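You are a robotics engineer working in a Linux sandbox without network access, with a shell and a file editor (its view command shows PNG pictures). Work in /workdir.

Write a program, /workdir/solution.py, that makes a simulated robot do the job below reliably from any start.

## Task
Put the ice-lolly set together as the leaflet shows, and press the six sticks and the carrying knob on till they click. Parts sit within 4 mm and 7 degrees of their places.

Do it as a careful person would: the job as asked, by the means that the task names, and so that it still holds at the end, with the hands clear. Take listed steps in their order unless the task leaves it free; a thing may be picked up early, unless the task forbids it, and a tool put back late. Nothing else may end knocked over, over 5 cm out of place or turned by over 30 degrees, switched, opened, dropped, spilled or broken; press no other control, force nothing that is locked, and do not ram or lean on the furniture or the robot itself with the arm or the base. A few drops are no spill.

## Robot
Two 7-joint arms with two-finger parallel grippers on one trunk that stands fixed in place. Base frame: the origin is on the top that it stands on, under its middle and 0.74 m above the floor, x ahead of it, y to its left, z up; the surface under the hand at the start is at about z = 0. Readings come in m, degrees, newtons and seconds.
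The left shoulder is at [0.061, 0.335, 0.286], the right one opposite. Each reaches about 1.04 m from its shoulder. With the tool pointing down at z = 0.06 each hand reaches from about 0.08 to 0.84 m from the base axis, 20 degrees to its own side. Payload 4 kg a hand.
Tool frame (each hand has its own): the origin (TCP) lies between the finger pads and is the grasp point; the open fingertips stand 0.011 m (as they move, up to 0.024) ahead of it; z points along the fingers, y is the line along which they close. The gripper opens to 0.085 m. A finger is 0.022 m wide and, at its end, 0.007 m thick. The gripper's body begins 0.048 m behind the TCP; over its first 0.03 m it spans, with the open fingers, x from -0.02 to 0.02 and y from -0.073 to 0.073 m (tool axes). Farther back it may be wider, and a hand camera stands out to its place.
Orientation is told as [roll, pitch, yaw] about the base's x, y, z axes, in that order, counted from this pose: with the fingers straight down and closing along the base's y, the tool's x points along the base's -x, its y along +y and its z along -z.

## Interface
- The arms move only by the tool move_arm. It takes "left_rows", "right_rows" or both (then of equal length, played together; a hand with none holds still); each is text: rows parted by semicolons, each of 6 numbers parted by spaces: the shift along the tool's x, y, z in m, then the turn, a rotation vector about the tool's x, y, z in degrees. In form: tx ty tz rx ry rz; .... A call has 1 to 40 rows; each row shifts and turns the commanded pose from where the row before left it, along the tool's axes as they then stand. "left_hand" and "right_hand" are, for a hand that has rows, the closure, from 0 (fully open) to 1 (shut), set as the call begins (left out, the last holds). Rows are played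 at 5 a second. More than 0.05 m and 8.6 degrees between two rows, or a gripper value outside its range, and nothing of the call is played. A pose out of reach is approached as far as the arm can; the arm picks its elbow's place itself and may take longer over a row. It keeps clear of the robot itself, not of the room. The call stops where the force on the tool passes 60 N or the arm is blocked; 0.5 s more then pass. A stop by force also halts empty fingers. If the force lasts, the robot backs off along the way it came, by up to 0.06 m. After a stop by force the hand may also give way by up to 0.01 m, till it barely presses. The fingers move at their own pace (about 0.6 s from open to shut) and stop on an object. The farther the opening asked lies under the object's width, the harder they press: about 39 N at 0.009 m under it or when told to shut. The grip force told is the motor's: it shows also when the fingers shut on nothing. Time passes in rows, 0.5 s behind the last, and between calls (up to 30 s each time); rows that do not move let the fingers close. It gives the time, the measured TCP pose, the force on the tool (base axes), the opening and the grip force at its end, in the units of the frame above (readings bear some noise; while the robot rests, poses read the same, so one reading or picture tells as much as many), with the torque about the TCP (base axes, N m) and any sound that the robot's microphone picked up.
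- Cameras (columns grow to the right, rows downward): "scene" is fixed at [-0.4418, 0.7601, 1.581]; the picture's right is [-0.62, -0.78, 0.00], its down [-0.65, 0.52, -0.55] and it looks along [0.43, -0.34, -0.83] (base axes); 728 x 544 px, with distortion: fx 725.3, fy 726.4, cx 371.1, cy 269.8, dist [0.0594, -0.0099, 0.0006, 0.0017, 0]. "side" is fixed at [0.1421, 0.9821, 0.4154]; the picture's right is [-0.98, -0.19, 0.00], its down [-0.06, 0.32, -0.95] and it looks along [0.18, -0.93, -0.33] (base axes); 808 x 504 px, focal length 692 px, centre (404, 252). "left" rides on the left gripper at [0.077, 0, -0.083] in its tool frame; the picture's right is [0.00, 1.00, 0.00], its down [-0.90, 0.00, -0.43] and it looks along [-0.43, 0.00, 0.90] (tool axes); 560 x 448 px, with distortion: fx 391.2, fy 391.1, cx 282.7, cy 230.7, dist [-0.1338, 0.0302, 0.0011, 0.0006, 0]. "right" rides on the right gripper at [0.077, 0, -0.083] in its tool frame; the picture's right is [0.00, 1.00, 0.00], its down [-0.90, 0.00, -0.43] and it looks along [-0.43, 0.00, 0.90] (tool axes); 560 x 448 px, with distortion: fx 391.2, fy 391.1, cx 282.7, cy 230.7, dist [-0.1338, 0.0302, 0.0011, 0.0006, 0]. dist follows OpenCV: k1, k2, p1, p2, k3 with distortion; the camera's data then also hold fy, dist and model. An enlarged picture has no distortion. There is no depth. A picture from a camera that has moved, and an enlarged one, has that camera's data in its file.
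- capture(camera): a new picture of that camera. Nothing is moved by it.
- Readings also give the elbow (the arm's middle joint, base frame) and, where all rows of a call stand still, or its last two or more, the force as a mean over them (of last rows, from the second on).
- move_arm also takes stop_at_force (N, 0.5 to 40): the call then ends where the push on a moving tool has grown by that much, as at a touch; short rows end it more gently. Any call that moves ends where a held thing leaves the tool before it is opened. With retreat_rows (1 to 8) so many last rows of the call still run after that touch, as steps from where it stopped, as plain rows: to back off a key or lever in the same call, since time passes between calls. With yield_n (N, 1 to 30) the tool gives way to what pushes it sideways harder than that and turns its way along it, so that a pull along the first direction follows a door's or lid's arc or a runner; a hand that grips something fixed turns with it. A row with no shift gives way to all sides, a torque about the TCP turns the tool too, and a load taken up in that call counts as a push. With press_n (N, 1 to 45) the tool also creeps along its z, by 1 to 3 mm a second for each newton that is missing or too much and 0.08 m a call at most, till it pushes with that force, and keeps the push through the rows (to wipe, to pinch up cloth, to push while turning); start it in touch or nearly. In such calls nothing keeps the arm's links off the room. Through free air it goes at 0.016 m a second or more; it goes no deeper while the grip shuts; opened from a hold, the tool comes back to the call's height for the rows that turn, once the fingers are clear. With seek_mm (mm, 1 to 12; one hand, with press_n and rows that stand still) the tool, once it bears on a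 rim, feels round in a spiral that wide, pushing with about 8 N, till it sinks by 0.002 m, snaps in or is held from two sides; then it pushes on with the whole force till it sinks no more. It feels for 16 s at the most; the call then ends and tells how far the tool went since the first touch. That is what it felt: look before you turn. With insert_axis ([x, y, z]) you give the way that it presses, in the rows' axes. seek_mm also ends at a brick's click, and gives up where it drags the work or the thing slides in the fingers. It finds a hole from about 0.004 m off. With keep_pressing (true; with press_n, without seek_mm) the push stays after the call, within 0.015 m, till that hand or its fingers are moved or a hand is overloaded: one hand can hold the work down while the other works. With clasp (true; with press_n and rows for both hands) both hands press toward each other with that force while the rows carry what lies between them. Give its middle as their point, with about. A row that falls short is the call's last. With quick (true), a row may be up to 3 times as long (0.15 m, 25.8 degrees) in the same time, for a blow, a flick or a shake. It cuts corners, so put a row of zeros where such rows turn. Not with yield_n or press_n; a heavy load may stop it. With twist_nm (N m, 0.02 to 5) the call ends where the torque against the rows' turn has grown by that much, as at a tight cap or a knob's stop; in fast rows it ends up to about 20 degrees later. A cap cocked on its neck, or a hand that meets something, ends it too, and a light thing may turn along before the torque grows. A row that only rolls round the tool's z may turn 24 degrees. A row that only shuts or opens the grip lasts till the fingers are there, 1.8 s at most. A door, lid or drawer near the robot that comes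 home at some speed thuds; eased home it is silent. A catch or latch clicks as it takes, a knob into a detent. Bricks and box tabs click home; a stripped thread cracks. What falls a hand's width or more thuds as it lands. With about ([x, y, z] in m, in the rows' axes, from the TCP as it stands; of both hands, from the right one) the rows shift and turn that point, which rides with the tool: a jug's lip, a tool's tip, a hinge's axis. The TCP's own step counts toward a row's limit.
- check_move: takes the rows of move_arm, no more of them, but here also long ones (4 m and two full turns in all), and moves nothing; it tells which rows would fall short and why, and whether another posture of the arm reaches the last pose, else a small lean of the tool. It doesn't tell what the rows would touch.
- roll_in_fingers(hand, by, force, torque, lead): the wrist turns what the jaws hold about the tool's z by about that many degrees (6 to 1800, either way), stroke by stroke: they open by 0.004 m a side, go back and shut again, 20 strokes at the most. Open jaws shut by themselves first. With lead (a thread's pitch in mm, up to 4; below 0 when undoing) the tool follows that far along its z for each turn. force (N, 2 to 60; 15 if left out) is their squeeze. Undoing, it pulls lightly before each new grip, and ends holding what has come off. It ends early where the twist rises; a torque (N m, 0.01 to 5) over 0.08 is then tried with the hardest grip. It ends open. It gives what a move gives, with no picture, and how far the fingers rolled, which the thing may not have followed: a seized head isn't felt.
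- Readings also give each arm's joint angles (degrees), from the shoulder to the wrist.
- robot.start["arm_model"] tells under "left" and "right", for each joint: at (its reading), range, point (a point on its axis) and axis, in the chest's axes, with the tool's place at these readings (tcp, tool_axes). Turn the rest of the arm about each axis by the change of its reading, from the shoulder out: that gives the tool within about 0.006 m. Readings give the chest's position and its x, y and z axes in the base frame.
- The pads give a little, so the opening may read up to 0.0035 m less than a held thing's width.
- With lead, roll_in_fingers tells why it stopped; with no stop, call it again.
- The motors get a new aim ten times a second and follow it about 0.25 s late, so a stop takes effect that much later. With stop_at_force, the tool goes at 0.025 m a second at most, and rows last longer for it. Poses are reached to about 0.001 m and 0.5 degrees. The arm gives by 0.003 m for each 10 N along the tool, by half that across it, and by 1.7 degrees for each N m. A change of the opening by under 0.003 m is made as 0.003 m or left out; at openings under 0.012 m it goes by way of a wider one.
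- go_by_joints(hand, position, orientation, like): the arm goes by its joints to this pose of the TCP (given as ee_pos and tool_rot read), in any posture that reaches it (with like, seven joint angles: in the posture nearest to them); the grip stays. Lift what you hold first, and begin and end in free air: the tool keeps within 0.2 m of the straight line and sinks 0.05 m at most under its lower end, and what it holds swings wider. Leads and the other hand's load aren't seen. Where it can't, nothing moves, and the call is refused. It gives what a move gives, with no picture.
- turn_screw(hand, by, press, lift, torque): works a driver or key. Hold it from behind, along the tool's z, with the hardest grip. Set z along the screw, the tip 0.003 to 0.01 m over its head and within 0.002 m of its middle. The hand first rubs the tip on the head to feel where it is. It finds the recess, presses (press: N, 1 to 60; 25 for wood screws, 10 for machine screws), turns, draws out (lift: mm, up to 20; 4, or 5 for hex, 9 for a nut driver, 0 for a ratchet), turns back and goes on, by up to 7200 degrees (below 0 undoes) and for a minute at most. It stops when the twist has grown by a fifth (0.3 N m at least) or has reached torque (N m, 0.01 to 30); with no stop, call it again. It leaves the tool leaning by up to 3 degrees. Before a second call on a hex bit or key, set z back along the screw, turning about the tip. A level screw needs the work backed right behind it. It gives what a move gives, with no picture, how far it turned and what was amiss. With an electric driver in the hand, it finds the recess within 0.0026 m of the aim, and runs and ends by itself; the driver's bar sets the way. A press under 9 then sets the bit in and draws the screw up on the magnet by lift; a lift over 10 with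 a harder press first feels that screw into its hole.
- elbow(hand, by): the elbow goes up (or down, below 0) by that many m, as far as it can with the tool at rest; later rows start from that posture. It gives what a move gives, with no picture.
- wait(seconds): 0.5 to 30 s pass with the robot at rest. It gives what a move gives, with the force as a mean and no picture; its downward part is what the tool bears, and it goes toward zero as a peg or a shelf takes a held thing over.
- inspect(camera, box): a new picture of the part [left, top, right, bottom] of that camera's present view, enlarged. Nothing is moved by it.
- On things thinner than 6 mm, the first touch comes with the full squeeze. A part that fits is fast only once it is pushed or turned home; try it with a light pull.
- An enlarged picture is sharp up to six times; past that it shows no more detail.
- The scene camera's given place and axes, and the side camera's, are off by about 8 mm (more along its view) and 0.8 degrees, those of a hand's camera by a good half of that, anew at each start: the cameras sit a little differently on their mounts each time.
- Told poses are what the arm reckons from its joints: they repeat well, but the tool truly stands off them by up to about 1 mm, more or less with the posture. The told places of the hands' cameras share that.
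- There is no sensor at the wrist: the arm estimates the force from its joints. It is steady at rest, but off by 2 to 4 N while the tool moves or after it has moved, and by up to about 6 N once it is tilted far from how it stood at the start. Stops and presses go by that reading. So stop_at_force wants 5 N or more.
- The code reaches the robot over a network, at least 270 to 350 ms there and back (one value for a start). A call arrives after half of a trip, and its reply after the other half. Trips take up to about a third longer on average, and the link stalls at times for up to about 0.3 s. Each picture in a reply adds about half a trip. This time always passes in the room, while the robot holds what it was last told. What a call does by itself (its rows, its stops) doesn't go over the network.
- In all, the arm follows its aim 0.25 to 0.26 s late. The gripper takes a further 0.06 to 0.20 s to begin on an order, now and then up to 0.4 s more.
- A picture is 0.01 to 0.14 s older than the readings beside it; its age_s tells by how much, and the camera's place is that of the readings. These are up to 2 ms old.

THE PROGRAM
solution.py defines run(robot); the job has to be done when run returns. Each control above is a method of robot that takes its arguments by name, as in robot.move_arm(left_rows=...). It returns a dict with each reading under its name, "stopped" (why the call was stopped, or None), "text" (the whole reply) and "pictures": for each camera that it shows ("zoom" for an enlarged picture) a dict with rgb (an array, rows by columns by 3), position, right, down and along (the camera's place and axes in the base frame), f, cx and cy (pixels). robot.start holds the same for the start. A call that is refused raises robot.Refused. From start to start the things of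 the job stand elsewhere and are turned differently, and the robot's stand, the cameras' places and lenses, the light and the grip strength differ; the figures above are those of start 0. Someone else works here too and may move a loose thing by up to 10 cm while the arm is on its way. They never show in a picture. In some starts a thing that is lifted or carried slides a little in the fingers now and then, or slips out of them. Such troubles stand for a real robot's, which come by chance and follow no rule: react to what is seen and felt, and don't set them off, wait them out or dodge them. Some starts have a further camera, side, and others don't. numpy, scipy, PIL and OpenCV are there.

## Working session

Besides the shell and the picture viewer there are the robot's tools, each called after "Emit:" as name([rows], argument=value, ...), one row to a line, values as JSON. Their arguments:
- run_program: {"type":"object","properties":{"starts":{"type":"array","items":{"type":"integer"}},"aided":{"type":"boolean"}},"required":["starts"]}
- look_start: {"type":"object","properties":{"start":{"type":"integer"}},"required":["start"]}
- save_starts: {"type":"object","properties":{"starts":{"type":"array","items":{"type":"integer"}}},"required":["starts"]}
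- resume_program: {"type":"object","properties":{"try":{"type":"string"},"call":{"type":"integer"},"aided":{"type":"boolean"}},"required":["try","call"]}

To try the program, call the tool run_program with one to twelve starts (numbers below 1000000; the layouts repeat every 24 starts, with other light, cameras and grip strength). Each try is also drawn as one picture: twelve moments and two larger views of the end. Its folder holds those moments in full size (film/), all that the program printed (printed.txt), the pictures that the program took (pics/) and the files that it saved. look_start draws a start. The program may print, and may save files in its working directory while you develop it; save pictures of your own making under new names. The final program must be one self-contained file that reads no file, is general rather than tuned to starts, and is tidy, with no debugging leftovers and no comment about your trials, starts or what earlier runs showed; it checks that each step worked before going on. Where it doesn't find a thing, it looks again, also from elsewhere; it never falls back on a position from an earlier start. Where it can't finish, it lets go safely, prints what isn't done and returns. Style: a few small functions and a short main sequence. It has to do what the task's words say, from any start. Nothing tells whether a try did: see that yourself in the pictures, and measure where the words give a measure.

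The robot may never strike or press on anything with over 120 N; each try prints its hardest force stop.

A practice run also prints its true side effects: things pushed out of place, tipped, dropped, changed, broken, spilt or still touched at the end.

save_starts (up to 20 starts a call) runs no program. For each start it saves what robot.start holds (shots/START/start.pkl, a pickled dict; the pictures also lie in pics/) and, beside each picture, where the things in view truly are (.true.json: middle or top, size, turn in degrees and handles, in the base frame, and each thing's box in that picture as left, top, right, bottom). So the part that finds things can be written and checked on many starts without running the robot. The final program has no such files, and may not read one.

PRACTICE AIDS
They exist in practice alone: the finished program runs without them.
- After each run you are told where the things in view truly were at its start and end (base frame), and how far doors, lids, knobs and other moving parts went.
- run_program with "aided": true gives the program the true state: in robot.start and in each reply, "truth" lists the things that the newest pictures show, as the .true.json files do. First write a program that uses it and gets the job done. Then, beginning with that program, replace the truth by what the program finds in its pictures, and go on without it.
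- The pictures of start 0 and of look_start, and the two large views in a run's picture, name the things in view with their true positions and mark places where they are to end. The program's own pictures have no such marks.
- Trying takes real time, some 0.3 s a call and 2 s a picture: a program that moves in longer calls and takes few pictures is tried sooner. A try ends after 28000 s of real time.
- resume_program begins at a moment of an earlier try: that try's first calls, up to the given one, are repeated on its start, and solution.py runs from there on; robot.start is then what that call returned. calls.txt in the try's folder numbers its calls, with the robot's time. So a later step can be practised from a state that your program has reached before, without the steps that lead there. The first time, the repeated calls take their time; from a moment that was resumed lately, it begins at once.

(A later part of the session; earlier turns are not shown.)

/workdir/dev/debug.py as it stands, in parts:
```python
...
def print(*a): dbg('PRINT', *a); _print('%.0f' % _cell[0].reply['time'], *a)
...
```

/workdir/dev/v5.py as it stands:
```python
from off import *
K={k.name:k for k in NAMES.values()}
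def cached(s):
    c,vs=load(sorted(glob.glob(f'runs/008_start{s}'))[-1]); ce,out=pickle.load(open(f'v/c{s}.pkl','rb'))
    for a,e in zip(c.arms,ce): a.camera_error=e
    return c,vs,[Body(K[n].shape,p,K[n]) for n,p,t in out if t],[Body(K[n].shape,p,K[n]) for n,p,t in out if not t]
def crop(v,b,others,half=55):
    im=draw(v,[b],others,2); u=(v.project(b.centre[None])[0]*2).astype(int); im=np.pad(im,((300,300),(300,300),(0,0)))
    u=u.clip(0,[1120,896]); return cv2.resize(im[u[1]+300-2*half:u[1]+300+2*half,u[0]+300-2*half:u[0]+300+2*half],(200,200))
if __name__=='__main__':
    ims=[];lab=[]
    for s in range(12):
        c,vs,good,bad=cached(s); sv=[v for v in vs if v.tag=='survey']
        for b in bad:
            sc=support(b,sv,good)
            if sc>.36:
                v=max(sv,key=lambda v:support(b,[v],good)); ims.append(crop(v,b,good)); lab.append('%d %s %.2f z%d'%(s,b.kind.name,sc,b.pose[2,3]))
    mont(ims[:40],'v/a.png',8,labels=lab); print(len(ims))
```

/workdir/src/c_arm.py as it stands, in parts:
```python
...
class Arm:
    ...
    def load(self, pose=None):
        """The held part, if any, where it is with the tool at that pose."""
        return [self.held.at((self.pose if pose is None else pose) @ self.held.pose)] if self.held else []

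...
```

```bash
cd /workdir; cat src/b_vision.py
```

```text
# ---------------------------------------------------------------- seeing

# hue from, hue to, saturation from, saturation to, brightness from
COLOURS = {'blue': (175, 225, 0.25, 1, 0.1), 'green': (85, 165, 0.25, 1, 0.1), 'pink': (315, 368, 0.25, 1, 0.1),
           'yellow': (35, 62, 0.5, 1, 0.1), 'wood': (20, 40, 0.25, 0.85, 0.1), 'white': (0, 360, 0, 0.2, 0.25)}
BEARINGS = 12
LIKELY, SURE = 0.25, 0.48  # the least support for a thing to count as seen, and as beyond doubt
TABLE = (40, 720), (-590, 680)
# How far a fit may stray from its guess: three shifts and three turns.
LEVEL = np.array([30, 30, 0.01, 0.01, 0.01, 10])
RESTING = np.array([10, 10, 3, 3, 3, 10])
ASSEMBLY_SLACK = np.array([3, 3, 0.3, 0.01, 0.01, 2])
FALLEN = np.array([10, 10, 10, 15, 15, 15])
IN_HAND = np.array([4, 1, 4, 1.5, 8, 2.5])
CLOSE_UP = np.array([4, 4, 1.5, 2, 2, 6])
OFFERED = np.array([3, 3, 3, 1.5, 1.5, 1.5])
IN_SLOT = np.array([0.7, 0.7, 0.2, 0.2, 0.2, 1.5])
CAMERA_SLACK = np.array([6, 6, 8, 1, 1, 1])


def grown(image, radius):
    return cv2.dilate(image, cv2.getStructuringElement(cv2.MORPH_ELLIPSE, (2 * radius + 1, 2 * radius + 1)))


def colour_bits(rgb):
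    """For each pixel, one bit for each colour that is found close by."""
    greys = rgb[(rgb.min(2) > 0.7 * rgb.max(2)) & (abs(rgb.max(2) - 0.55) < 0.35)]
    cast = np.median(greys, 0) if len(greys) > 2000 else np.ones(3, np.float32)
    hue, saturation, value = cv2.split(cv2.cvtColor(rgb * (cast.mean() / cast), cv2.COLOR_RGB2HSV))
    masks = [((hue - low) % 360 <= high - low) & (saturation >= pale) & (saturation <= full) & (value > dark)
             for low, high, pale, full, dark in COLOURS.values()]
    return sum(grown(mask.astype(np.uint8), 3) << bit for bit, mask in enumerate(masks))


def edge_field(image):
    """For each pixel, the strength of the edge there and the cosine and sine of twice its bearing, in hundredths."""
    right, down = (cv2.Sobel(image, cv2.CV_32F, *order, scale=1 / 8) for order in ((1, 0), (0, 1)))
    xx, xy, yy = (cv2.GaussianBlur((a * b).sum(2), (0, 0), 1) for a, b in ((right, right), (right, down), (down, down)))
    energy = xx + yy + 1e-9
    field = np.dstack([np.clip((np.sqrt(energy) - 0.003) / 0.008, 0, 1), (xx - yy) / energy, 2 * xy / energy])
    return np.round(100 * field).astype(np.int8)


def edge_trust(field, bearing):
    """How surely (0 to 1) there is an edge whose normal has that bearing, in radians."""
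    strength, cos, sin = np.moveaxis(field, -1, 0) * np.float32(0.01)
    return strength * np.clip(cos * np.float32(np.cos(2 * bearing)) + sin * np.float32(np.sin(2 * bearing)), 0, 1) ** 2


class View:
    """A picture of a hand camera, with what is needed to lay shapes over it."""

    def __init__(self, picture, arm):
        self.arm, self.picture = arm, picture
        self.told = frame(*np.array(picture['position']) * 1000)
        self.told[:3, :3] = Rotation.from_matrix(np.c_[picture['right'], picture['down'], picture['along']]).as_matrix()
        self.size = np.array(picture['rgb'].shape[1::-1])
        image = cv2.GaussianBlur(np.sqrt(picture['rgb'].astype(np.float32) / 255), (0, 0), 0.8)
        self.image, self.colours, self.edges = (image * 65000).astype(np.uint16), colour_bits(image ** 2), edge_field(image)
        self.blockers = arm.bodies()[:1] + arm.cell.partner(arm).bodies()

    @property
    def pose(self):
        return self.told @ self.arm.camera_error

    @property
    def eye(self):
        return self.pose[:3, 3]

    def project(self, points):
        seen, lens = apply(inv(self.pose), points), self.picture
        x, y = (seen[..., i] / np.maximum(seen[..., 2], 1) for i in (0, 1))
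        k1, k2, p1, p2 = lens['dist'][:4]
        square = np.minimum(x * x + y * y, 1.5)
        scale = 1 + k1 * square + k2 * square ** 2
        column = lens['f'] * (x * scale + 2 * p1 * x * y + p2 * (square + 2 * x * x)) + lens['cx']
        row = lens['fy'] * (y * scale + 2 * p2 * x * y + p1 * (square + 2 * y * y)) + lens['cy']
        return np.stack([column, row], -1) - 0.5

    def shows(self, points, others):
        """Which points lie in the picture with nothing in front of them."""
        pixels = self.project(points)
        shown = ((pixels > 4) & (pixels < self.size - 5)).all(1)
        sight = unit(points - self.eye)
        for body in self.blockers + others:
            towards = body.centre - self.eye
            near = np.flatnonzero(shown & (norm(np.cross(sight, towards), axis=1) < body.shape.radius + 2))
            if len(near):
                local = inv(body.pose)
                shown[near] = ~body.shape.hides(apply(local, points[near]), apply(local, self.eye), 1.2)
        return shown

    def covers(self, body):
        """Whether any of the body can be in the picture."""
        x, y, z = apply(inv(self.pose), body.centre)
        return max(abs(x) - 0.82 * z, abs(y) - 0.66 * z) < 1.3 * body.shape.radius

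    def sample(self, image, pixels):
        whole = np.minimum(np.maximum((pixels + 0.5).astype(np.int32), 0), self.size - 1)
        return image[whole[..., 1], whole[..., 0]]

    def coloured(self, kind):
        return self.colours >> list(COLOURS).index(kind.colour) & 1

    def silhouette(self, body):
        mask = np.zeros(self.size[::-1], np.uint8)
        for piece in body.shape.pieces:
            cv2.fillConvexPoly(mask, cv2.convexHull(self.project(apply(body.pose, piece)).astype(np.int32)), 1)
        return mask

    def unhidden(self):
        """The pixels that the fingers leave free, without the picture's border."""
        return cv2.erode(1 - self.silhouette(self.blockers[0]), np.ones((7, 7)), borderValue=0)

    def surround(self, body, others):
        """For the pixels of a band round the body, whether they have its colour where no other thing explains that."""
        mask = self.silhouette(body)
        band = cv2.dilate(mask, np.ones((17, 17))) > cv2.dilate(mask, np.ones((11, 11)))
        for other in others:
            if other.kind and (other.kind is LEAFLET or other.kind.colour == body.kind.colour) and self.covers(other):
                band &= cv2.dilate(self.silhouette(other), np.ones((9, 9))) == 0
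        return self.coloured(body.kind)[band]

    def without(self, bodies):
        """A copy of the view in which the edges of these things, and the leaflet's print, are rubbed out."""
        view, known = copy(self), np.zeros(self.size[::-1], np.uint8)
        for body in filter(self.covers, bodies):
            points = apply(body.pose, body.shape.points[body.shape.outline(apply(inv(body.pose), self.eye), 4000)])
            columns, rows = self.project(points[self.shows(points, [])]).round().astype(int).T
            known[rows, columns] = 1
            known |= self.silhouette(body) * (body.kind is LEAFLET)
        view.edges = self.edges * (1 - grown(known, 3)).astype(np.int8)[..., None]
        return view

    def edges_of(self, kind, count):
        """For so many bearings, how surely each pixel lies on such an edge next to the kind's colour."""
        edges = self.edges * (self.coloured(kind) & self.unhidden()).astype(np.int8)[..., None]
        return [edge_trust(edges, bearing) for bearing in np.arange(count) * np.pi / count]

    def clutter(self, kind):
        """For each pixel, how dense such edges are round it, where they run more than one way."""
        layers = np.array([cv2.blur(layer, (45, 45)) for layer in self.edges_of(kind, 4)])
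        return np.sqrt(np.minimum(layers, np.roll(layers, 2, 0)).sum(0).clip(0))

    @lru_cache(8)
    def response(self, kind, radius):
        """Such edges at half size, spread so that a rough guess meets them (64 stands for none, 0 for out of sight);
        and at full size, where the kind might be at all."""
        layers = np.array([cv2.blur(grown(layer, radius), (2 * radius + 1,) * 2)[::2, ::2]
                           for layer in self.edges_of(kind, BEARINGS)])
        layers -= 0.5 * layers.mean(0)
        busy = np.array([cv2.blur(layer, (21, 21)) for layer in layers.clip(0)])
        both_ways = np.minimum(busy, np.roll(busy, BEARINGS // 2, 0)).max(0) > 0.025
        likely = both_ways.repeat(2, 0).repeat(2, 1) if kind in (RACK, WHITE_STICK) else grown(self.coloured(kind), 4)
        return (64.5 + 100 * layers).astype(np.uint8) * self.unhidden()[::2, ::2], likely > 0

    def bearings(self, points, tangents):
        along = self.project(points + tangents) - self.project(points)
        return np.arctan2(along[..., 0], -along[..., 1])

    def votes(self, kind, layers, poses, shifts):
        """For each shift of each pose: the response summed along the outline, and the number of points."""
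        sights = unit(apply_each(inv(poses), self.eye[None])[:, 0] - kind.shape.centre)
        index = np.array([kind.shape.sketch(*sight) for sight in np.round(7 * sights).tolist()])
        points = apply_each(poses, kind.shape.points[index])
        tangents = apply_each(poses, kind.shape.points[index] + kind.shape.tangents[index]) - points
        layer = np.round(self.bearings(points, tangents) * BEARINGS / np.pi).astype(np.int32) % BEARINGS
        base, *moved = (self.project(points + step) / 2 for step in np.eye(4, 3, k=-1))
        column, row = (np.clip(np.c_[np.ones(len(shifts)), shifts].astype(np.float32) @ np.float32(
            [base[..., i] + 0.5, *((each - base)[..., i] for each in moved)]).reshape(4, -1), 0, layers.shape[2 - i] - 1)
            .astype(np.int32) for i in (0, 1))
        values = layers.take((layer.ravel() * layers.shape[1] + row) * layers.shape[2] + column).reshape(-1, *index.shape)
        count = np.count_nonzero(values, 2)
        return (values.sum(2, dtype=np.int32) - 64 * count) / 100, count

    def outline(self, body):
        index = body.shape.outline(apply(inv(body.pose), self.eye))
        return apply(body.pose, body.shape.points[index]), body.shape.tangents[index] @ body.pose[:3, :3].T

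    def match(self, body, others, reach):
        """For each edge point that shows: the way across the edge, the distance to the picture's edge, a weight."""
        points, tangents = self.outline(body) if self.covers(body) else np.zeros((2, 0, 3))
        shown = self.shows(points, others) if len(points) else []
        if sum(shown) < 5:
            return np.zeros((0, 3)), np.zeros((0, 3)), *np.zeros((3, 0))
        points, across = points[shown], unit(np.cross(points - self.eye, tangents))[shown]
        pixels = self.project(points)
        along = unit(self.project(points + tangents[shown]) - pixels)
        normal = along[:, ::-1] * [1, -1]
        scale = ((self.project(points + across) - pixels) * normal).sum(1)
        radius = max(2, round(reach * np.median(abs(scale))))
        offsets = np.arange(-radius - 1, radius + 1.1, 0.5)
        lines = (pixels[:, None] + offsets[:, None] * normal[:, None]).astype(np.float32)
        profile = sum(cv2.remap(self.image, lines + np.float32(shift * along[:, None]), None, cv2.INTER_LINEAR)
                      .astype(np.float32) for shift in (-1.5, 0, 1.5))
        slope = norm(profile[:, 2:] - profile[:, :-2], axis=2)
        before, here, after = slope[:, :-2], slope[:, 1:-1], slope[:, 2:]
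        appeal = np.sqrt(here) * ((here > before) & (here >= after)) * np.exp(-(offsets[2:-2] / radius) ** 2)
        trust = edge_trust(self.sample(self.edges, lines[:, 2:-2]), np.arctan2(normal[:, 1:], normal[:, :1]))
        trust *= self.sample(self.coloured(body.kind), lines[:, 2:-2])
        appeal *= trust
        best = np.arange(len(points)), appeal.argmax(1)
        shift = 0.25 * (before - after)[best] / np.minimum((before - 2 * here + after)[best], -1e-9)
        weight = trust[best] * (appeal[best] > 0)
        return points, across, (offsets[2:-2][best[1]] + np.clip(shift, -0.5, 0.5)) / scale, abs(scale), weight


def fit(body, views, others, slack, reaches, pivot=None, calibrate=False):
    """The body moved so that its edges lie on those of the pictures; may also mend the camera's place."""
    pivot = frame(*body.centre) if pivot is None else pivot
    guess, state = inv(pivot) @ body.pose, np.zeros(12)
    stiffness = np.r_[slack, CAMERA_SLACK if calibrate else np.full(6, 1e-6)] ** -2.0
    for reach in reaches:
        equations = []
        for view in views:
            points, across, misfit, scale, weight = view.match(body, others, reach)
            rows = [np.c_[across @ at[:3, :3], np.radians(np.cross(points - at[:3, 3], across) @ at[:3, :3])]
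                    for at in (pivot @ frame(*state[:3]), view.pose)]
            equations.append(np.c_[np.c_[rows[0], -rows[1], misfit] * scale[:, None], weight,
                                   np.maximum(0.5, reach * scale / 4)])
        equations = np.concatenate(equations)
        rows, (misfit, weight, spread) = equations[:, :12], equations[:, 12:].T
        step = np.zeros(12)
        for _ in range(4):
            trusted = rows.T * weight / (1 + ((misfit - rows @ step) / spread) ** 2) / (4 * spread) ** 2
            step = np.linalg.solve(trusted @ rows + np.diag(stiffness), trusted @ misfit - stiffness * state)
        state += step
        body = body.at(pivot @ motion(state[:6]) @ guess)
        if calibrate:
            views[0].arm.camera_error = views[0].arm.camera_error @ motion(step[6:])
    return body


def support(body, views, others):
    """The share of the body's edges that the pictures bear out, for the direction that fares worst."""
    found, shown = np.zeros(3), np.zeros(3)
    for view in views:
        points, across, misfit, scale, weight = view.match(body, others, 2.5)
        shares = (across @ body.pose[:3, :3]) ** 2
        found += np.sqrt(weight) / (1 + (misfit / np.maximum(0.7, 1.1 / scale)) ** 4) @ shares
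        shown += shares.sum(0)
    return (found / (shown + 15))[np.argsort(shown)[1:]].min()


def merit(body, views, others):
    """The support, less some where the body's colour goes on beyond its outline."""
    bands = [view.surround(body, others) for view in views if body.kind.colour != 'white' and view.covers(body)]
    return support(body, views, others) - 0.6 * sum(map(np.sum, bands)) / (1 + sum(map(len, bands)))


def plausible(body, others):
    """Whether the body could be there: not afloat, and not deep in another thing unless it stands in a hole."""
    rivals, height = [other for other in others if other.kind], lowest([body])
    if height < -5 or any(other.distance(apply(body.pose, [body.kind.mark]))[0] < 0 for other in rivals):
        return False
    if abs(body.pose[2, 2]) < 0.8 and clearance([body], rivals, 0) < -7:
        return False
    return height < 6 or clearance([body], others, 5) < 5 or body.kind.large


def grid(region, stride):
    return np.stack(np.meshgrid(*(np.arange(*limits, stride) for limits in region)), -1).reshape(-1, 3)


def guesses(kind, poses, spots, views, others, stride, most):
    """Of these poses, shifted to these spots, those that put the kind's outline on edges of its colour."""
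    marks = spots + apply_each(poses, np.array([kind.mark])).mean(0)
    layers, masks = zip(*(view.response(kind, stride // 2) for view in views))
    shown = np.array([view.shows(marks, others) for view in views])
    likely = shown & [view.sample(mask, view.project(marks)) for view, mask in zip(views, masks)]
    keep = likely.any(0) & (2 * likely.sum(0) >= shown.sum(0))
    spots, shown = spots[keep], shown[:, keep]
    tiles = np.unique(spots // (12 * stride), axis=0, return_inverse=True)[1].ravel()
    results = []
    for tile, first in product(np.unique(tiles), range(0, len(poses), 100)):
        group, batch = spots[tiles == tile], poses[first:first + 100]
        middle, tally = group.mean(0), np.zeros((2, len(group), len(batch)))
        for view, response, sees in zip(views, layers, shown[:, tiles == tile]):
            if sees.any():
                tally[:, sees] += view.votes(kind, response, frame(*middle) @ batch, (group - middle)[sees])
        scores = tally[0] / (tally[1] + 30)
        results += [(scores[:, i].max(), frame(*group[scores[:, i].argmax()]) @ batch[i]) for i in np.argsort(-scores.max(0))[:8]]
    chosen = []
    for _, pose in sorted(results, key=lambda result: -result[0]):
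        if len(chosen) < most and not any(alike(pose, other.pose, 3 * stride, 3 * stride) for other in chosen):
            chosen.append(Body(kind.shape, pose, kind))
    return chosen


def resting_guesses(kind, rest, views, others, region, most):
    stride = 8 if kind.large else 4
    turns = kind.turns if rest[2, 2] > 0.99 else (0, 360)
    width = norm(apply(rest, kind.shape.points)[:, :2], axis=1).max()
    poses = np.array([frame(yaw=yaw) @ rest for yaw in np.arange(*turns, 100 * stride / width)])
    return guesses(kind, poses, grid((*region, (0, 1)), stride), views, others, stride, most)


def resting_fits(kind, views, others, most, rests, region=TABLE):
    """Places where things of the kind may rest in one of those ways."""
    slack, reaches = (LEVEL, (10, 7, 4, 2, 1.5)) if kind.large else (RESTING, (5, 4, 3, 2, 1.5))
    return [fit(guess, views, others, slack, reaches)
            for rest in rests for guess in resting_guesses(kind, rest, views, others, region, 4 + 4 * most)]


def suspect_spots(kind, views, others, stride):
    """The places above the table round which the pictures agree most on edges of the kind's colour."""
    spots = grid((*TABLE, (8, 150)), stride)
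    signs = np.array([view.sample(view.clutter(kind), view.project(spots)) for view in views])
    index = np.argsort(-signs.max(0))[:100000]
    shown = np.concatenate([[view.shows(spots[some], others) for view in views] for some in np.array_split(index, 8)], 1)
    evidence = (signs[:, index] * shown).sum(0) / (shown.sum(0) + 0.5)
    return spots[index[np.argsort(-evidence)[:2500]]]


def fallen_fits(kind, views, others, most):
    """Places where things of the kind may have come to lie in any way at all, on or against other things."""
    stride, step, steepest, spin = (8, 8, 41, 6) if kind.large else (6, 13, 181, 30)
    poses = np.array([frame(pitch=tilt, yaw=heading) @ frame(yaw=turn - heading) @ frame(z=-kind.mark[2])
                      for tilt in range(0, steepest, step) for turn in np.arange(*kind.turns, spin)
                      for heading in np.linspace(0, 360, int(360 / step * np.sin(np.radians(tilt))) + 1, endpoint=False)])
    rubbed = [view.without(others) for view in views]
    rough = guesses(kind, poses, suspect_spots(kind, rubbed, others, stride), rubbed, others, stride, 20 + 20 * most)
    fits = [fit(guess, views, others, FALLEN, (8, 6, 5, 4, 3, 2, 1.5)) for guess in rough]
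    fits = sorted((body for body in fits if plausible(body, others)), key=lambda body: -merit(body, views, others))
    return fits + [better for body in fits[:2 + most] if (better := refit(body, views, others, FALLEN))]


def best_of(fits, views, others, most=1):
    """Up to so many of the fits that the pictures bear out and that can all be true."""
    found = []
    for body in sorted(fits, key=lambda body: -merit(body, views, others)):
        if len(found) < most and plausible(body, others + found) and support(body, views, others + found) > LIKELY:
            found.append(body)
    return found


def find(kind, views, others, rests, region=TABLE):
    """The likeliest thing of the kind that rests in one of those ways, or None."""
    return next(iter(best_of(resting_fits(kind, views, others, 1, rests, region), views, others)), None)


def refit(body, views, others, slack, pivot=None):
    """The best of several fits from around the body's last known pose, or None if it is not seen there."""
    pivot = frame(*body.centre) if pivot is None else pivot
    nudges = [np.zeros(6)] + [times * np.eye(6)[i] * min(1.5 * slack[i], 5 if i < 3 else 9)
                              for i in np.flatnonzero(slack >= 3) for times in (1, -1, 2, -2)[:4 if slack[i] >= 8 else 2]]
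    fits = [fit(body.at(pivot @ motion(nudge) @ inv(pivot) @ body.pose), views, others, slack,
                (4, 3, 2, 1.2, 0.8), pivot) for nudge in nudges]
    best = fits[np.argmax([merit(each, views, others) - 0.02 * nudge.any() for each, nudge in zip(fits, nudges)])]
    if body.kind is KNOB:  # it is round, so a turn about its axis means nothing
        best = best.at(best.pose @ frame(yaw=-step_between(body.pose, best.pose)[5]))
    return best if support(best, views, others) > LIKELY else None


def table_edge(views, others, axis, places, span):
    """Where along the axis the table ends: at the longest straight edge across it."""
    scores = np.zeros(len(places))
    for (i, place), view in product(enumerate(places), views):
        points = np.zeros((60, 3))
        points[:, axis], points[:, 1 - axis] = place, np.linspace(*span, 60)
        strength = edge_trust(view.sample(view.edges, view.project(points)), view.bearings(points, np.eye(3)[1 - axis]))
        scores[i] += strength[view.shows(points, others)].sum()
    return places[np.argmax(scores)]
```

```bash
cd /workdir; ls dev runs | head -150; cat dev/p8.py dev/p9.py dev/p1.py dev/debug.py dev/inject.py dev/build.py
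```

```text
dev:
L
base.py
build.py
cam0l.pkl
cam0r.pkl
debug.py
f1.py
f2.py
f3.py
g1.py
geo.py
h1.py
h2.py
h3.py
inject.py
kin.py
m1.py
m2.py
m3.py
m4.py
mo.py
mont.py
off.py
p1.py
p2.py
p3.py
p4.py
p5.py
p6.py
p7.py
p8.py
p9.py
rect.py
s1.py
st1.py
sub.py
t_drop.py
t_gbj.py
t_survey.py
top.py
v1.py
v2.py
v3.py
v4.py
v5.py
v6.py
v7.py
v8.py
v9.py

runs:
002_start1
004_start0
005_start0
006_start0
007_start0
007_start2
007_start8
008_start0
008_start1
008_start10
008_start11
008_start2
008_start3
008_start4
008_start5
008_start6
008_start7
008_start8
008_start9
009_start0
009_start2
010_start0
010_start1
010_start10
010_start11
010_start2
010_start3
010_start4
010_start5
010_start6
010_start7
010_start8
010_start9
011_start12
011_start13
011_start14
011_start15
011_start16
011_start17
011_start18
011_start19
011_start20
011_start21
011_start22
011_start23
012_start20
013_start0
013_start1
013_start2
013_start3
013_start4
013_start5
013_start6
013_start7
014_start24
014_start25
014_start26
014_start27
014_start28
014_start29
014_start30
014_start31
014_start32
014_start33
014_start34
014_start35
015_start36
015_start37
015_start38
015_start39
015_start40
015_start41
016_start42
016_start43
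016_start44
016_start45
016_start46
016_start47
# planner simulation on all 24 layouts, with noise and routes
from f1 import *
from p1 import fake
import re
def layout(l):
    for run in (16,15,14,11):
        for s in (l+24,l):
            f='runs/%03d_start%d/log.txt'%(run,s)
            if os.path.exists(f):
                m=list(re.finditer(r' *(\d+) +\d+ room .*int64\((.*)\), np.int64\((.*)\)\)',open(f).read()))[0]
                n=min(k for k in (int(g.split('/v')[-1][:-4]) for g in glob.glob(f[:-7]+'v*.pkl')) if k>int(m[1]))
                c,vs,T=scene(run,s,[n]); c.room=room(int(m[2]),int(m[3])); c.surveys=0
                if len(c.fixtures)==3: c.fixtures+=[Body(Shape([box((-120,120),(-62,62),(-18,-2))],4),r.pose) for r in c.loose if r.kind is RACK]
                for a in c.arms: fake(c,a,a.home,85)
                if len(c.loose)==14: return c
def go(c,arm,pose,w,out,what):
    t=time.process_time()
    try: arm.plan_travel(pose,max(w,arm.opening))
    except Setback: out.append('NOWAY-'+what); raise
    if time.process_time()-t>8: out.append('slow-%s %.0fs'%(what,time.process_time()-t))
    fake(c,arm,pose,w)
def home(c,arm,out):
    if not alike(arm.pose,arm.home,5,5):
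        try: go(c,arm,arm.home,arm.opening,out,'home')
        except Setback: fake(c,arm,arm.home,85)
def pick(c,parts,seat,out):
    t=time.process_time(); cost,ch=plan_picking(c,parts,seat)
    if cost==np.inf: out.append('**NONE %s %s'%(parts[0].kind.name,parts[0].centre.round())); c.loose.remove(parts[0]); return None
    part,arm,g,op,pose=ch; home(c,c.partner(arm),out); c.tried.append(pose)
    if cost>70: out.append('%s%s %s c%.0f w%.0f %.0fs'%(part.kind.name[0]+part.kind.name.split()[-1][0],arm.side[0].upper(),part.centre[:2].round(),cost,g.width,time.process_time()-t))
    go(c,arm,backed(pose,STANDOFF),op+25,out,'pick'); c.loose.remove(part); arm.held=part.at(inv(pose)@part.pose); c.source=part.pose
    fake(c,arm,pose,g.width); fake(c,arm,plan_lifting(c,arm)[-1],g.width); return arm,g
def down(c,arm,out):
    p=plan_putting_down(c,arm); c.tried.append(p); go(c,arm,frame(z=35)@p,arm.opening,out,'down'); c.loose+=arm.load(p); arm.held=None; fake(c,arm,backed(p,70),arm.opening+14); out.append('down')
def fill_(c,seat,out):
    for attempt in range(8):
        try:
            for a in c.arms:
                if a.held: down(c,a,out)
            r=pick(c,[p for p in c.loose if p.kind is seat.kind],seat,out)
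            if not r: return False
            arm,g=r
            if g.moving_only: continue
            if arm.held.pose[2,2]>-.7:
                off,g=plan_handover(c,arm,seat); go(c,arm,off,arm.opening,out,'offer'); t=c.partner(arm); p=arm.load()[0].pose@g.pose
                go(c,t,backed(p,STANDOFF),g.width+40,out,'take'); fake(c,t,p,g.width); t.held=arm.held.at(inv(g.pose)); arm.held=None; fake(c,arm,backed(off,70),arm.opening+18); home(c,arm,out); arm=t
            cost,goal=plan_setting(c,arm,seat,inv(arm.held.pose),arm.opening)
            if cost==np.inf: continue
            go(c,arm,goal@frame(z=HOVER[seat.kind])@inv(arm.held.pose),arm.opening,out,'seat'); fake(c,arm,backed(frame(z=55)@goal@inv(arm.held.pose),30),arm.opening+42); arm.held=None; c.tried=[]; return True
        except Setback as e:
            for a in c.arms:
                if not a.held: home(c,a,out)
    out.append('**GAVE UP')
    for a in c.arms: a.held=None; fake(c,a,a.home,85)
def simulate(c):
    out=[]; later=copy(c); later.loose=[]
    for part in [p for p in c.loose if not upright(p)]:
        later.built=[seat for seat in seats() if part.kind in STICKS or seat.kind not in CLICKING]
        if plan_picking(later,[part],seats()[0])[0]>plan_picking(c,[part])[0]+DETOUR:
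            out.append('early')
            try: down(c,pick(c,[part],None,out)[0],out)
            except Setback: pass
    for seat in seats(): fill_(c,seat,out); c.built.append(seat)
    return out
if __name__=='__main__':
  for l in eval(sys.argv[1]):
    c=layout(l); rng=np.random.default_rng(int(sys.argv[2])); t=time.process_time()
    if not c: print(l,'no data'); continue
    c.loose=[b.at(frame(*rng.normal(0,1,2))@b.pose@motion([0,0,0,*b.pose[2,:3]*rng.normal(0,1)])) if b.pose[2,3]<20 else b for b in c.loose]
    out=simulate(c); print(l,'%.0fs'%(time.process_time()-t),'; '.join(out),flush=True)
import p8
from p8 import *
def blame(c,arm,pose,op):
    obs=c.obstacles(arm); best=(25,)
    for i,b in enumerate(arm.bodies(pose,op)+arm.load(pose)):
        for j,o in enumerate(obs): best=min(best,(round(float(clearance([b],[o],25))),i,o.kind.name if o.kind else str(j if j<len(c.room) else j-len(obs))))
    return best
_go=p8.go
class Stop(Exception): pass
def go(c,arm,pose,w,out,what):
    t=time.process_time()
    try: _go(c,arm,pose,w,out,what)
    except Setback:
        print(what,arm.side,'from',show(arm.pose@TOOL_DOWN),arm.joints_for(arm.pose).round(),'to',show(pose@TOOL_DOWN),arm.joints_for(pose).round(),blame(c,arm,arm.pose,w),blame(c,arm,pose,w))
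        for z in (20,40,60,80,100,130): p=frame(z=z)@arm.pose; print('  up',z,arm.reaches(p),arm.joints_for(p).round(),blame(c,arm,p,w),lowest(arm.bodies(p,w)[:2]+arm.load(p)).round())
        for k,stops in enumerate(arm.routes(arm.pose,pose,w)):
            if k<5: print('  ',len(stops),[s[:3,3].round().tolist() for s in stops],min((blame(c,arm,p,w),p[:3,3].round().tolist()) for p in arm.sweep(stops,4)))
        raise Stop
p8.go=go
for l in eval(sys.argv[1]):
    c=layout(l); rng=np.random.default_rng(0)
    c.loose=[b.at(frame(*rng.normal(0,1,2))@b.pose@motion([0,0,0,*b.pose[2,:3]*rng.normal(0,1)])) if b.pose[2,3]<20 else b for b in c.loose]
    try: print(l,simulate(c))
    except Stop: print('^',l)
from v5 import *
class R_: pass
def fake(c,arm,pose,w):
    c.reply=dict(c.reply); s=arm.side
    c.reply[s+'_width']=w/1000; c.reply[s+'_ee_pos']=pose[:3,3]/1000; c.reply[s+'_tool_rot']=Rotation.from_matrix((pose@TOOL_DOWN)[:3,:3]).as_euler('xyz',degrees=True)
    c.reply[s+'_elbow']=arm.links_at(arm.joints_for(pose))[1][:3,3]/1000
def simulate(c):
    out=[]; later=copy(c); later.loose=[]
    for part in [p for p in c.loose if not upright(p)]:
        later.built=[seat for seat in seats() if part.kind in STICKS or seat.kind not in CLICKING]
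        a=plan_picking(later,[part],seats()[0])[0]; b,ch=plan_picking(c,[part])
        if a>b+DETOUR:
            part,arm,g,op,pose=ch; c.loose.remove(part); arm.held=part.at(inv(pose)@part.pose); fake(c,arm,frame(z=70)@pose,g.width)
            p=plan_putting_down(c,arm); c.loose+=arm.load(p); arm.held=None; out.append('EARLY %s %.0f>%.0f w%.1f'%(part.kind.name,a,b,g.width))
    for seat in seats():
      for attempt in range(3):
        try:
            t=time.time(); cost,ch=plan_picking(c,[p for p in c.loose if p.kind is seat.kind],seat)
            if cost==np.inf: raise Setback('no '+seat.kind.name)
            part,arm,g,op,pose=ch; c.loose.remove(part)
            o='%s%s w%.0f+%.0f t%.0f c%.0f'%(seat.kind.name[0]+seat.kind.name.split()[-1][0],arm.side[0].upper(),g.width,op-g.width,np.degrees(np.arccos(-pose[2,2].clip(-1,1))),clearance(arm.bodies(pose,op),surroundings(c,arm),30))
            arm.held=part.at(inv(pose)@part.pose); fake(c,arm,pose,g.width); up=plan_lifting(c,arm)[-1]; a=norm((up-pose)[:2,3])
            if a>1: o+=' aside%.0f'%a
            fake(c,arm,up,g.width)
            try:
                if arm.held.pose[2,2]>-.7: off,g2=plan_handover(c,arm,seat); o+=' H'
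                elif plan_setting(c,arm,seat,inv(arm.held.pose),g.width)[0]==np.inf: raise BadHold()
            except BadHold:
                p=plan_putting_down(c,arm); c.loose+=arm.load(p); out.append(o+' DOWN(%.0f,%.0f) %.0fs'%(*p[:2,3],time.time()-t)); arm.held=None; continue
            arm.held=None
            if 'c30' not in o and clearance(arm.bodies(pose,op),surroundings(c,arm),30)<5 or 'aside' in o or time.time()-t>4: out.append(o+' %.0fs'%(time.time()-t))
        except Setback as e: out.append('**'+str(e))
        break
      c.built.append(seat)
    return out
if __name__=='__main__':
  for s in range(12):
    c0,vs,good,bad=cached(s); R_.start=c0.reply; c=Cell(R_); c.stand=good[0]
    if c.stand.pose[0,1]<0: c.stand=c.stand.at(c.stand.pose@frame(yaw=180))
    c.fixtures=[b for b in good if b.kind in(LEAFLET,MOULD_BLOCK,STICK_BLOCK)]; c.loose=[b for b in good if b.kind in PART_COUNTS]
    c.fixtures+=[Body(Shape([box((-120,120),(-62,62),(-18,-2))],4),r.pose) for r in c.loose if r.kind is RACK]
    c.room=room(652 if s in(1,11) else 702,-580 if s in(4,9,10) else -530); t=time.time(); out=simulate(c)
    print(s,'%.0fs'%(time.time()-t),'; '.join(out),flush=True)
# ---- development only
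import pickle as _pk, time as _tm, traceback as _tb, re as _re
_log = open('log.txt', 'w'); _n = [0]; _t0 = _tm.time(); _cell = []; _print = print; _truth = {}
def _show(p): return ' '.join('%.1f' % v for v in np.r_[p[:3, 3], Rotation.from_matrix(p[:3, :3]).as_euler('xyz', degrees=True)])
def _v(a): return ' '.join('%.1f' % v for v in a)
def dbg(*a): _print('%3d %5.0f' % (_n[0], _cell[0].reply['time'] if _cell else 0), *a, file=_log, flush=True)
def print(*a): dbg('PRINT', *a); _print('%.0f' % _cell[0].reply['time'], *a)
_init = Cell.__init__
def _i(s, r): _init(s, r); _cell.append(s)
Cell.__init__ = _i
_call = Cell.call
def _c(s, name, **k):
    _n[0] += 1; r = _call(s, name, **k)
    side = k.get('hand') or ('left' if 'left_rows' in k else 'right'); a = s.arms[side == 'left']
    extra = ' '.join('%s=%.2g' % (x[-5:], y) for x, y in k.items() if 'rows' not in x and x not in ('like', 'position', 'orientation', 'hand', 'insert_axis'))
    txt = [l for l in r['text'].splitlines() if not _re.match(r'(left|right|time|chest|head)', l)]
    dbg(' .', name.replace('move_arm', ''), side[0].upper(), k.get(side + '_rows', '').count(';') + 1, extra, _v(a.pose[:3, 3]), 'w%.1f' % a.opening, 'F', _v(a.read('ft_force')), 'q', str(a.read('joint angles').round().astype(int).tolist()).replace(' ', ''), 'ey%.0f' % (a.read('elbow')[1] * 1000), ' | '.join(txt))
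    return r
_play = Arm.play
def _pl(s, poses, *a, **k):
    r = _play(s, poses, *a, **k); e = step_between(poses[-1], s.pose)
    if norm(e[:3]) > 2.2 or norm(e[3:]) > 1: dbg('   off', _v(e))
    return r
Arm.play = _pl
Cell.call = _c
_cap = Arm.capture
def _cp(s):
    _n[0] += 1; r = s.cell.robot.capture(camera=s.side); v = View(r['pictures'][s.side], s); v.n = _n[0]; c = s.cell
    pack = lambda bs: [(b.kind.name, b.pose) for b in bs if b and b.kind]
    _pk.dump(dict(truth=r.get('truth'), fix=[b.pose for b in c.fixtures], side=s.side, pic=v.picture, reply={k: x for k, x in c.reply.items() if k != 'pictures'}, cam=[a.camera_error for a in c.arms], things=pack(c.things()), held=pack(s.load()), other=pack(c.partner(s).load())), open('v%03d.pkl' % v.n, 'wb'))
    return v
Arm.capture = _cp
def _draw(v, b, others, name):
    im = v.picture['rgb'].copy(); p, _ = v.outline(b); p = p[v.shows(p, others)]
    for u in v.project(p): cv2.circle(im, (int(u[0] * 16), int(u[1] * 16)), 8, (255, 0, 0), -1, cv2.LINE_AA, 4)
    cv2.imwrite('o%03d_%s.jpg' % (v.n, name.replace(' ', '_')), im[..., ::-1])
_refit = refit
def refit(body, views, others, slack, pivot=None):
    r = _refit(body, views, others, slack, pivot); b = r or body
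    dbg('refit', body.kind.name, 'v%d' % views[0].n, 'sup %.2f' % support(b, views, others), 'NONE' if r is None else 'd ' + _v(step_between(body.pose, r.pose)), 'at', _show(b.pose))
    for v in views if len(views) <= 3 else (): _draw(v, b, others, body.kind.name)
    return r
_best = best_of
def best_of(fits, views, others, *a):
    r = _best(fits, views, others, *a)
    if fits: dbg('best', fits[0].kind.name, 'v%d' % views[0].n, ['%.2f %s' % (support(b, views, others), _show(b.pose)) for b in r])
    return r
def _wrap(name, fmt):
    f = globals()[name]
    def g(*a, **k):
        t = _tm.time(); r = f(*a, **k); dbg(name, '%.1fs' % (_tm.time() - t), fmt(r, *a)); return r
    globals()[name] = g
_wrap('plan_picking', lambda r, *a: r[1] and ('%.0f' % r[0], r[1][0].kind.name, _show(r[1][0].pose), r[1][1].side, r[1][2].width, r[1][3], _show(r[1][4] @ TOOL_DOWN)))
_wrap('plan_handover', lambda r, *a: (_show(r[0] @ TOOL_DOWN), r[1].width))
_wrap('check_hold', lambda r, c, arm, v: _show(arm.held.pose @ TOOL_DOWN))
_wrap('target', lambda r, c, seat, v: _v(step_between(c.stand.pose @ seat.pose, r)))
_wrap('plan_putting_down', lambda r, *a: _show(r @ TOOL_DOWN))
_wrap('fallen_fits', lambda r, *a: len(r))
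_pt = Arm.plan_travel
def _ptr(s, goal, op):
    t = _tm.time()
    try: r = _pt(s, goal, op)
    except Setback:
        _pk.dump(dict(side=s.side, goal=goal, op=op, held=s.held and (s.held.kind.name, s.held.pose)), open('noway%03d.pkl' % _n[0], 'wb')); s.capture(); raise
    if len(r) > 2 or _tm.time() - t > 3: dbg('route %.0fs' % (_tm.time() - t), [_v(p[:3, 3]) for p in r])
    return r
Arm.plan_travel = _ptr
_wrap('room', lambda r, *a: a)
_run = run
def run(robot):
    try: _run(robot)
    except Exception: dbg(_tb.format_exc()); raise
    finally: _print('real %.0f' % (_tm.time() - _t0))
# dev: lets parts fall now and then
import random as _rd
_st = dict(n=0, left=None); _c2 = Cell.call; _pu = plan_lifting
def plan_lifting(cell, arm):
    if 'plan' not in _st:
        _st['r'] = _rd.Random(int(cell.robot.start['pictures']['scene']['rgb'].sum())); _st['plan'] = _st['r'].sample(range(15), 2)
    if _st['n'] in _st['plan']: _st['left'] = _st['r'].choice([0, 0, 1, 1, 1, 2, 2, 3, 5])
    _st['n'] += 1
    return _pu(cell, arm)
def _c3(s, name, **k):
    r = _c2(s, name, **k); side = k.get('hand') or ('left' if 'left_rows' in k else 'right'); a = s.arms[side == 'left']
    if _st['left'] is not None and a.held and not r['stopped'] and not s.partner(a).held and name != 'wait':
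        _st['left'] -= 1
        if _st['left'] < 0:
            _st['left'] = None; dbg('INJECT', a.held.kind.name, _show(a.load()[0].pose))
            w = a.opening; a.open_to(w + 8); a.play([a.pose] * 3); a.open_to(0); raise Setback('injected drop')
    return r
Cell.call = _c3
# dev: falsifies the reckoned hold, as a slide would
_lu = line_up; _k = [0]
def line_up(cell, arm, seat):
    r = _st['r']; _k[0] += 1
    if not cell.wary and r.random() < (0.4 if seat.kind in STICKS else 0.15):
        d = motion([r.uniform(-4, 4), 0, r.uniform(-3, 3), 0, r.choice([-1, 1]) * r.uniform(6, 13), 0]); p = frame(z=8)
        dbg('CORRUPT', _show(arm.held.pose @ TOOL_DOWN)); arm.held = arm.held.at(p @ d @ inv(p) @ arm.held.pose)
    return _lu(cell, arm, seat)
import sys,glob,os
os.chdir('/workdir')
parts=[open(f).read() for f in sorted(glob.glob('src/[a-e]_*.py'))]
src=''.join(parts).rstrip()+'\n'
for extra in sys.argv[1:]: src+='\n\n'+open(extra).read()
open('solution.py','w').write(src); print(len(src.splitlines()),'lines')
```

```bash
cd /workdir; grep -n "self.home =" src_bak4/c_arm.py; ls runs/016_start42 runs/016_start42/film | head -40; for r in runs/01[456]*; do grep -h " q \[" $r/log.txt | sed 's/.* \([LR]\) .* q \[\([-0-9]*\),\([-0-9]*\),.*/\1 \3/' ; done | sort -k2 -n | uniq -c | head -8
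```

```text
54:        self.home = frame(330, 50 + 460 * self.outward, 270, yaw=180) @ TOOL_DOWN
runs/016_start42:
calls.txt
film
film.png
log.txt
o078_rack.jpg
o090_stand.jpg
o095_rack.jpg
o101_rack.jpg
o108_rack.jpg
o114_rack.jpg
o125_rack.jpg
o129_yellow_mould.jpg
o139_rack.jpg
o139_yellow_mould.jpg
o145_yellow_mould.jpg
o152_rack.jpg
o152_yellow_mould.jpg
o158_rack.jpg
o158_yellow_mould.jpg
o163_yellow_mould.jpg
o172_rack.jpg
o172_yellow_mould.jpg
o178_rack.jpg
o178_yellow_mould.jpg
o185_yellow_mould.jpg
o197_rack.jpg
o197_yellow_mould.jpg
o203_rack.jpg
o203_yellow_mould.jpg
o207_pink_mould.jpg
o216_pink_mould.jpg
o216_rack.jpg
o222_pink_mould.jpg
o222_rack.jpg
o227_pink_mould.jpg
o235_pink_mould.jpg
o235_rack.jpg
o241_pink_mould.jpg
o241_rack.jpg
      1 L -59
      2 L -57
      2 L -39
      5 L -30
      3 L -25
      3 L -24
      6 L -23
      2 L -22
```

View /workdir/start0/pics/000_scene.png

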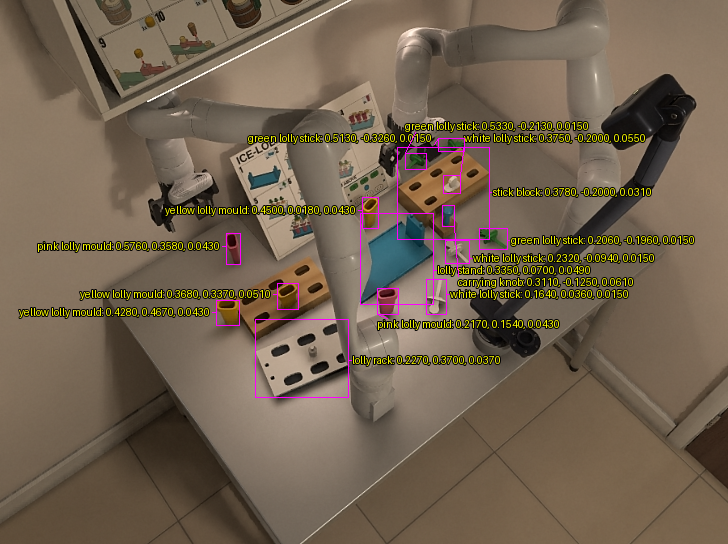

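View /workdir/start0/pics/000_side.png

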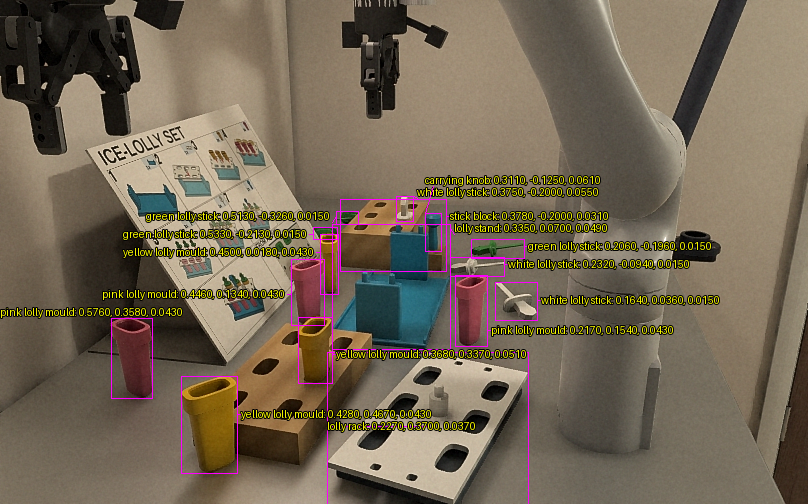

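```bash
cd /workdir; ls shots | tr '\n' ' '; cat dev/f1.py | head -40; cat dev/kin.py | head -40; python3 - <<'E'
import pickle,glob,numpy as np
for s in sorted(int(p.split('/')[1]) for p in glob.glob('shots/*/start.pkl')):
    d=pickle.load(open(f'shots/{s}/start.pkl','rb'))
    print(s,*[ (np.round(np.array(d[a+'_ee_pos'])*1000).astype(int).tolist(), np.round(d[a+'_joint angles']).astype(int).tolist()) for a in ('left','right')])
E
```

```text
0 1 10 11 12 13 14 15 16 17 18 19 2 20 21 22 23 3 4 5 6 7 8 9 from v5 import *
import resource,ast
class R_: pass
def scene(run,s,ns=None):
    d='runs/%03d_start%d/'%(run,s)
    ns=ns or ast.literal_eval(open(d+'printed.txt').read().strip().splitlines()[-1].split(' ',1)[1])
    E=[pickle.load(open(d+'v%03d.pkl'%n,'rb')) for n in ns]; R_.start=E[0]['reply']; c=Cell(R_); vs=[]; T={}
    for a,e in zip(c.arms,E[0]['cam']): a.camera_error=e
    for e in E:
        c.reply=e['reply']; vs.append(View(e['pic'],c.arms[e['side']=='left']))
        for t in e.get('truth') or []:
            if t['name'] in NAMES: T[(t['name'],tuple(np.round(t['centre'],2)))]=t
    B=[Body(K[n].shape,p,K[n]) for n,p in E[0]['things']]
    c.stand=B[0]; i=[j for j,b in enumerate(B) if b.kind is LEAFLET][0]
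    c.built=[b.at(inv(c.stand.pose)@b.pose) for b in B[1:i]]; c.fixtures=B[i:i+3]; c.loose=B[i+3:]
    c.fixtures+=[Body(Shape([box((-120,120),(-62,62),(-18,-2))],4),p) for p in E[0].get('fix',[])[3:]]
    c.surveys=1
    return c,vs,list(T.values())
if __name__=='__main__':
  ims=[];lab=[]
  for s in map(int,sys.argv[3:]):
    c,vs,T=scene(int(sys.argv[1]),s); old=list(c.loose); t=time.process_time(); c.take_stock(vs); out=[]
    near=lambda b:min([(norm(np.array(t['centre'])*1000-b.centre),t['tilt']) for t in T if NAMES[t['name']] is b.kind]+[(999,0)])
    for b in c.loose:
        e,tilt=near(b)
        if e>4 or not any(alike(b.pose,o.pose,8,10) for o in old):
            o=c.things(b); out.append('%s%s e%.0f s%.2f m%.2f t%.0f/%.0f'%('**'*int(e>5),b.kind.name[:7],e,support(b,vs,o),merit(b,vs,o),np.degrees(np.arccos(b.pose[2,2])),tilt))
    for t_ in T:
        k=NAMES[t_['name']]; p=np.array(t_['centre'])*1000
        if k in PART_COUNTS and not any(b.kind is k and norm(b.centre-p)<5 for b in c.loose+c.assembly()):
            out.append('MISSED %s %s t%s'%(k.name,p.round(),t_['tilt'])); b=Body(k.shape,frame(*p)@frame(*-k.shape.centre),k)
            for v in sorted(vs,key=lambda v:norm(v.project(p[None])[0]-(280,180)))[:3]:
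                im=draw(v,[x for x in c.loose if x.kind is k],c.things(),2); u=(v.project(p[None])[0]*2).astype(int).clip(0,[1120,896]); im=np.pad(im,((300,300),(300,300),(0,0)))
                ims.append(cv2.resize(im[u[1]+180:u[1]+420,u[0]+180:u[0]+420],(180,180))); lab.append('%d %s'%(s,k.name))
    print(s,'%.0fs %dMB'%(time.process_time()-t,resource.getrusage(0).ru_maxrss//1024),'; '.join(out),flush=True)
  if ims: mont(ims[:24],'v/%s.png'%sys.argv[2],6,labels=lab)
import numpy as np,pickle
from scipy.spatial.transform import Rotation as Rot
def fk(m,chest,q):
    R=np.eye(3);t=np.zeros(3);pts=[];ax=[]
    for a0,p,a,v in zip(m['at'],m['point'],m['axis'],q):
        p=np.array(p);a=np.array(a)/np.linalg.norm(a)
        pts.append(R@p+t+chest);ax.append(R@a)
        Q=Rot.from_rotvec(a*np.radians(v-a0)).as_matrix()
        t=t+R@(p-Q@p);R=R@Q
    return np.array(pts),np.array(ax),R@np.array(m['tcp'])+t+chest,R@np.array(m['tool_axes']).T
0 ([525, 454, 319], [14, 28, 50, 75, -22, 86, -146]) ([375, -26, 283], [41, 19, -4, 88, 1, 73, 135])
1 ([420, 344, 324], [-129, -44, -71, 94, -42, 100, -124]) ([448, -102, 285], [10, 24, -30, 84, 12, 75, 139])
2 ([434, 327, 287], [-53, 36, -88, 97, 36, 83, 141]) ([442, -126, 277], [2, 23, -37, 88, 14, 74, 138])
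3 ([398, 371, 351], [105, -29, 79, 96, 28, 90, 153]) ([459, -34, 259], [29, 28, -11, 79, 6, 74, 139])
4 ([422, 181, 299], [-4, 15, -33, 93, 9, 74, 149]) ([414, -202, 331], [-31, 22, -72, 90, 21, 83, 138])
5 ([400, 227, 346], [-41, 34, -97, 91, 34, 92, 124]) ([364, -95, 349], [22, 11, -19, 87, 4, 82, 139])
6 ([385, 252, 348], [-32, 6, -50, 94, 5, 81, 161]) ([373, -49, 325], [33, 16, -12, 85, 3, 80, 135])
7 ([509, 343, 280], [38, 29, 63, 88, -26, 79, -153]) ([451, -90, 305], [12, 24, -30, 80, 12, 79, 138])
8 ([434, 453, 299], [12, 14, 39, 95, -9, 75, -152]) ([376, -5, 337], [46, 20, 1, 77, 0, 84, 135])
9 ([453, 368, 293], [121, -46, 81, 96, 45, 92, 138]) ([456, -54, 270], [25, 27, -16, 80, 7, 74, 139])
10 ([425, 177, 275], [0, 16, -30, 96, 8, 70, 148]) ([423, -181, 352], [-19, 19, -58, 85, 16, 85, 142])
11 ([528, 411, 268], [27, 34, 62, 84, -30, 80, -143]) ([445, -116, 282], [5, 23, -35, 86, 14, 75, 138])
12 ([474, 584, 261], [-15, 27, 26, 82, -12, 74, -138]) ([374, 37, 326], [50, 24, 2, 72, -1, 84, 131])
13 ([422, 341, 270], [-57, 35, -87, 101, 36, 79, 143]) ([537, -85, 288], [12, 35, -29, 65, 16, 84, 142])
14 ([483, 316, 302], [-42, 34, -76, 87, 33, 84, 146]) ([451, -90, 258], [12, 26, -30, 86, 13, 71, 137])
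15 ([475, 409, 279], [30, 24, 59, 93, -21, 76, -147]) ([376, 6, 289], [44, 22, -3, 82, 1, 76, 132])
16 ([396, 234, 337], [128, -24, 88, 97, 24, 85, 137]) ([445, -116, 311], [6, 22, -35, 83, 12, 79, 140])
17 ([460, 291, 259], [-42, 34, -76, 96, 34, 77, 140]) ([535, -93, 262], [11, 35, -29, 70, 16, 79, 142])
18 ([426, 460, 350], [16, 12, 45, 88, -9, 84, -150]) ([376, -21, 329], [42, 18, -4, 80, 1, 81, 135])
19 ([432, 380, 250], [46, 24, 74, 105, -24, 70, -144]) ([445, -118, 270], [5, 24, -35, 88, 14, 72, 138])
20 ([404, 451, 314], [5, 8, 29, 97, -4, 76, -156]) ([377, 8, 315], [46, 21, -1, 78, 0, 80, 133])
21 ([402, 223, 353], [-39, 35, -97, 90, 35, 94, 123]) ([445, -118, 327], [4, 22, -36, 80, 13, 82, 139])
22 ([410, 208, 269], [-32, 28, -75, 100, 28, 74, 131]) ([444, -121, 282], [3, 23, -37, 87, 14, 74, 138])
23 ([557, 407, 260], [26, 40, 66, 79, -36, 84, -142]) ([441, -126, 305], [3, 21, -36, 85, 13, 78, 140])
```

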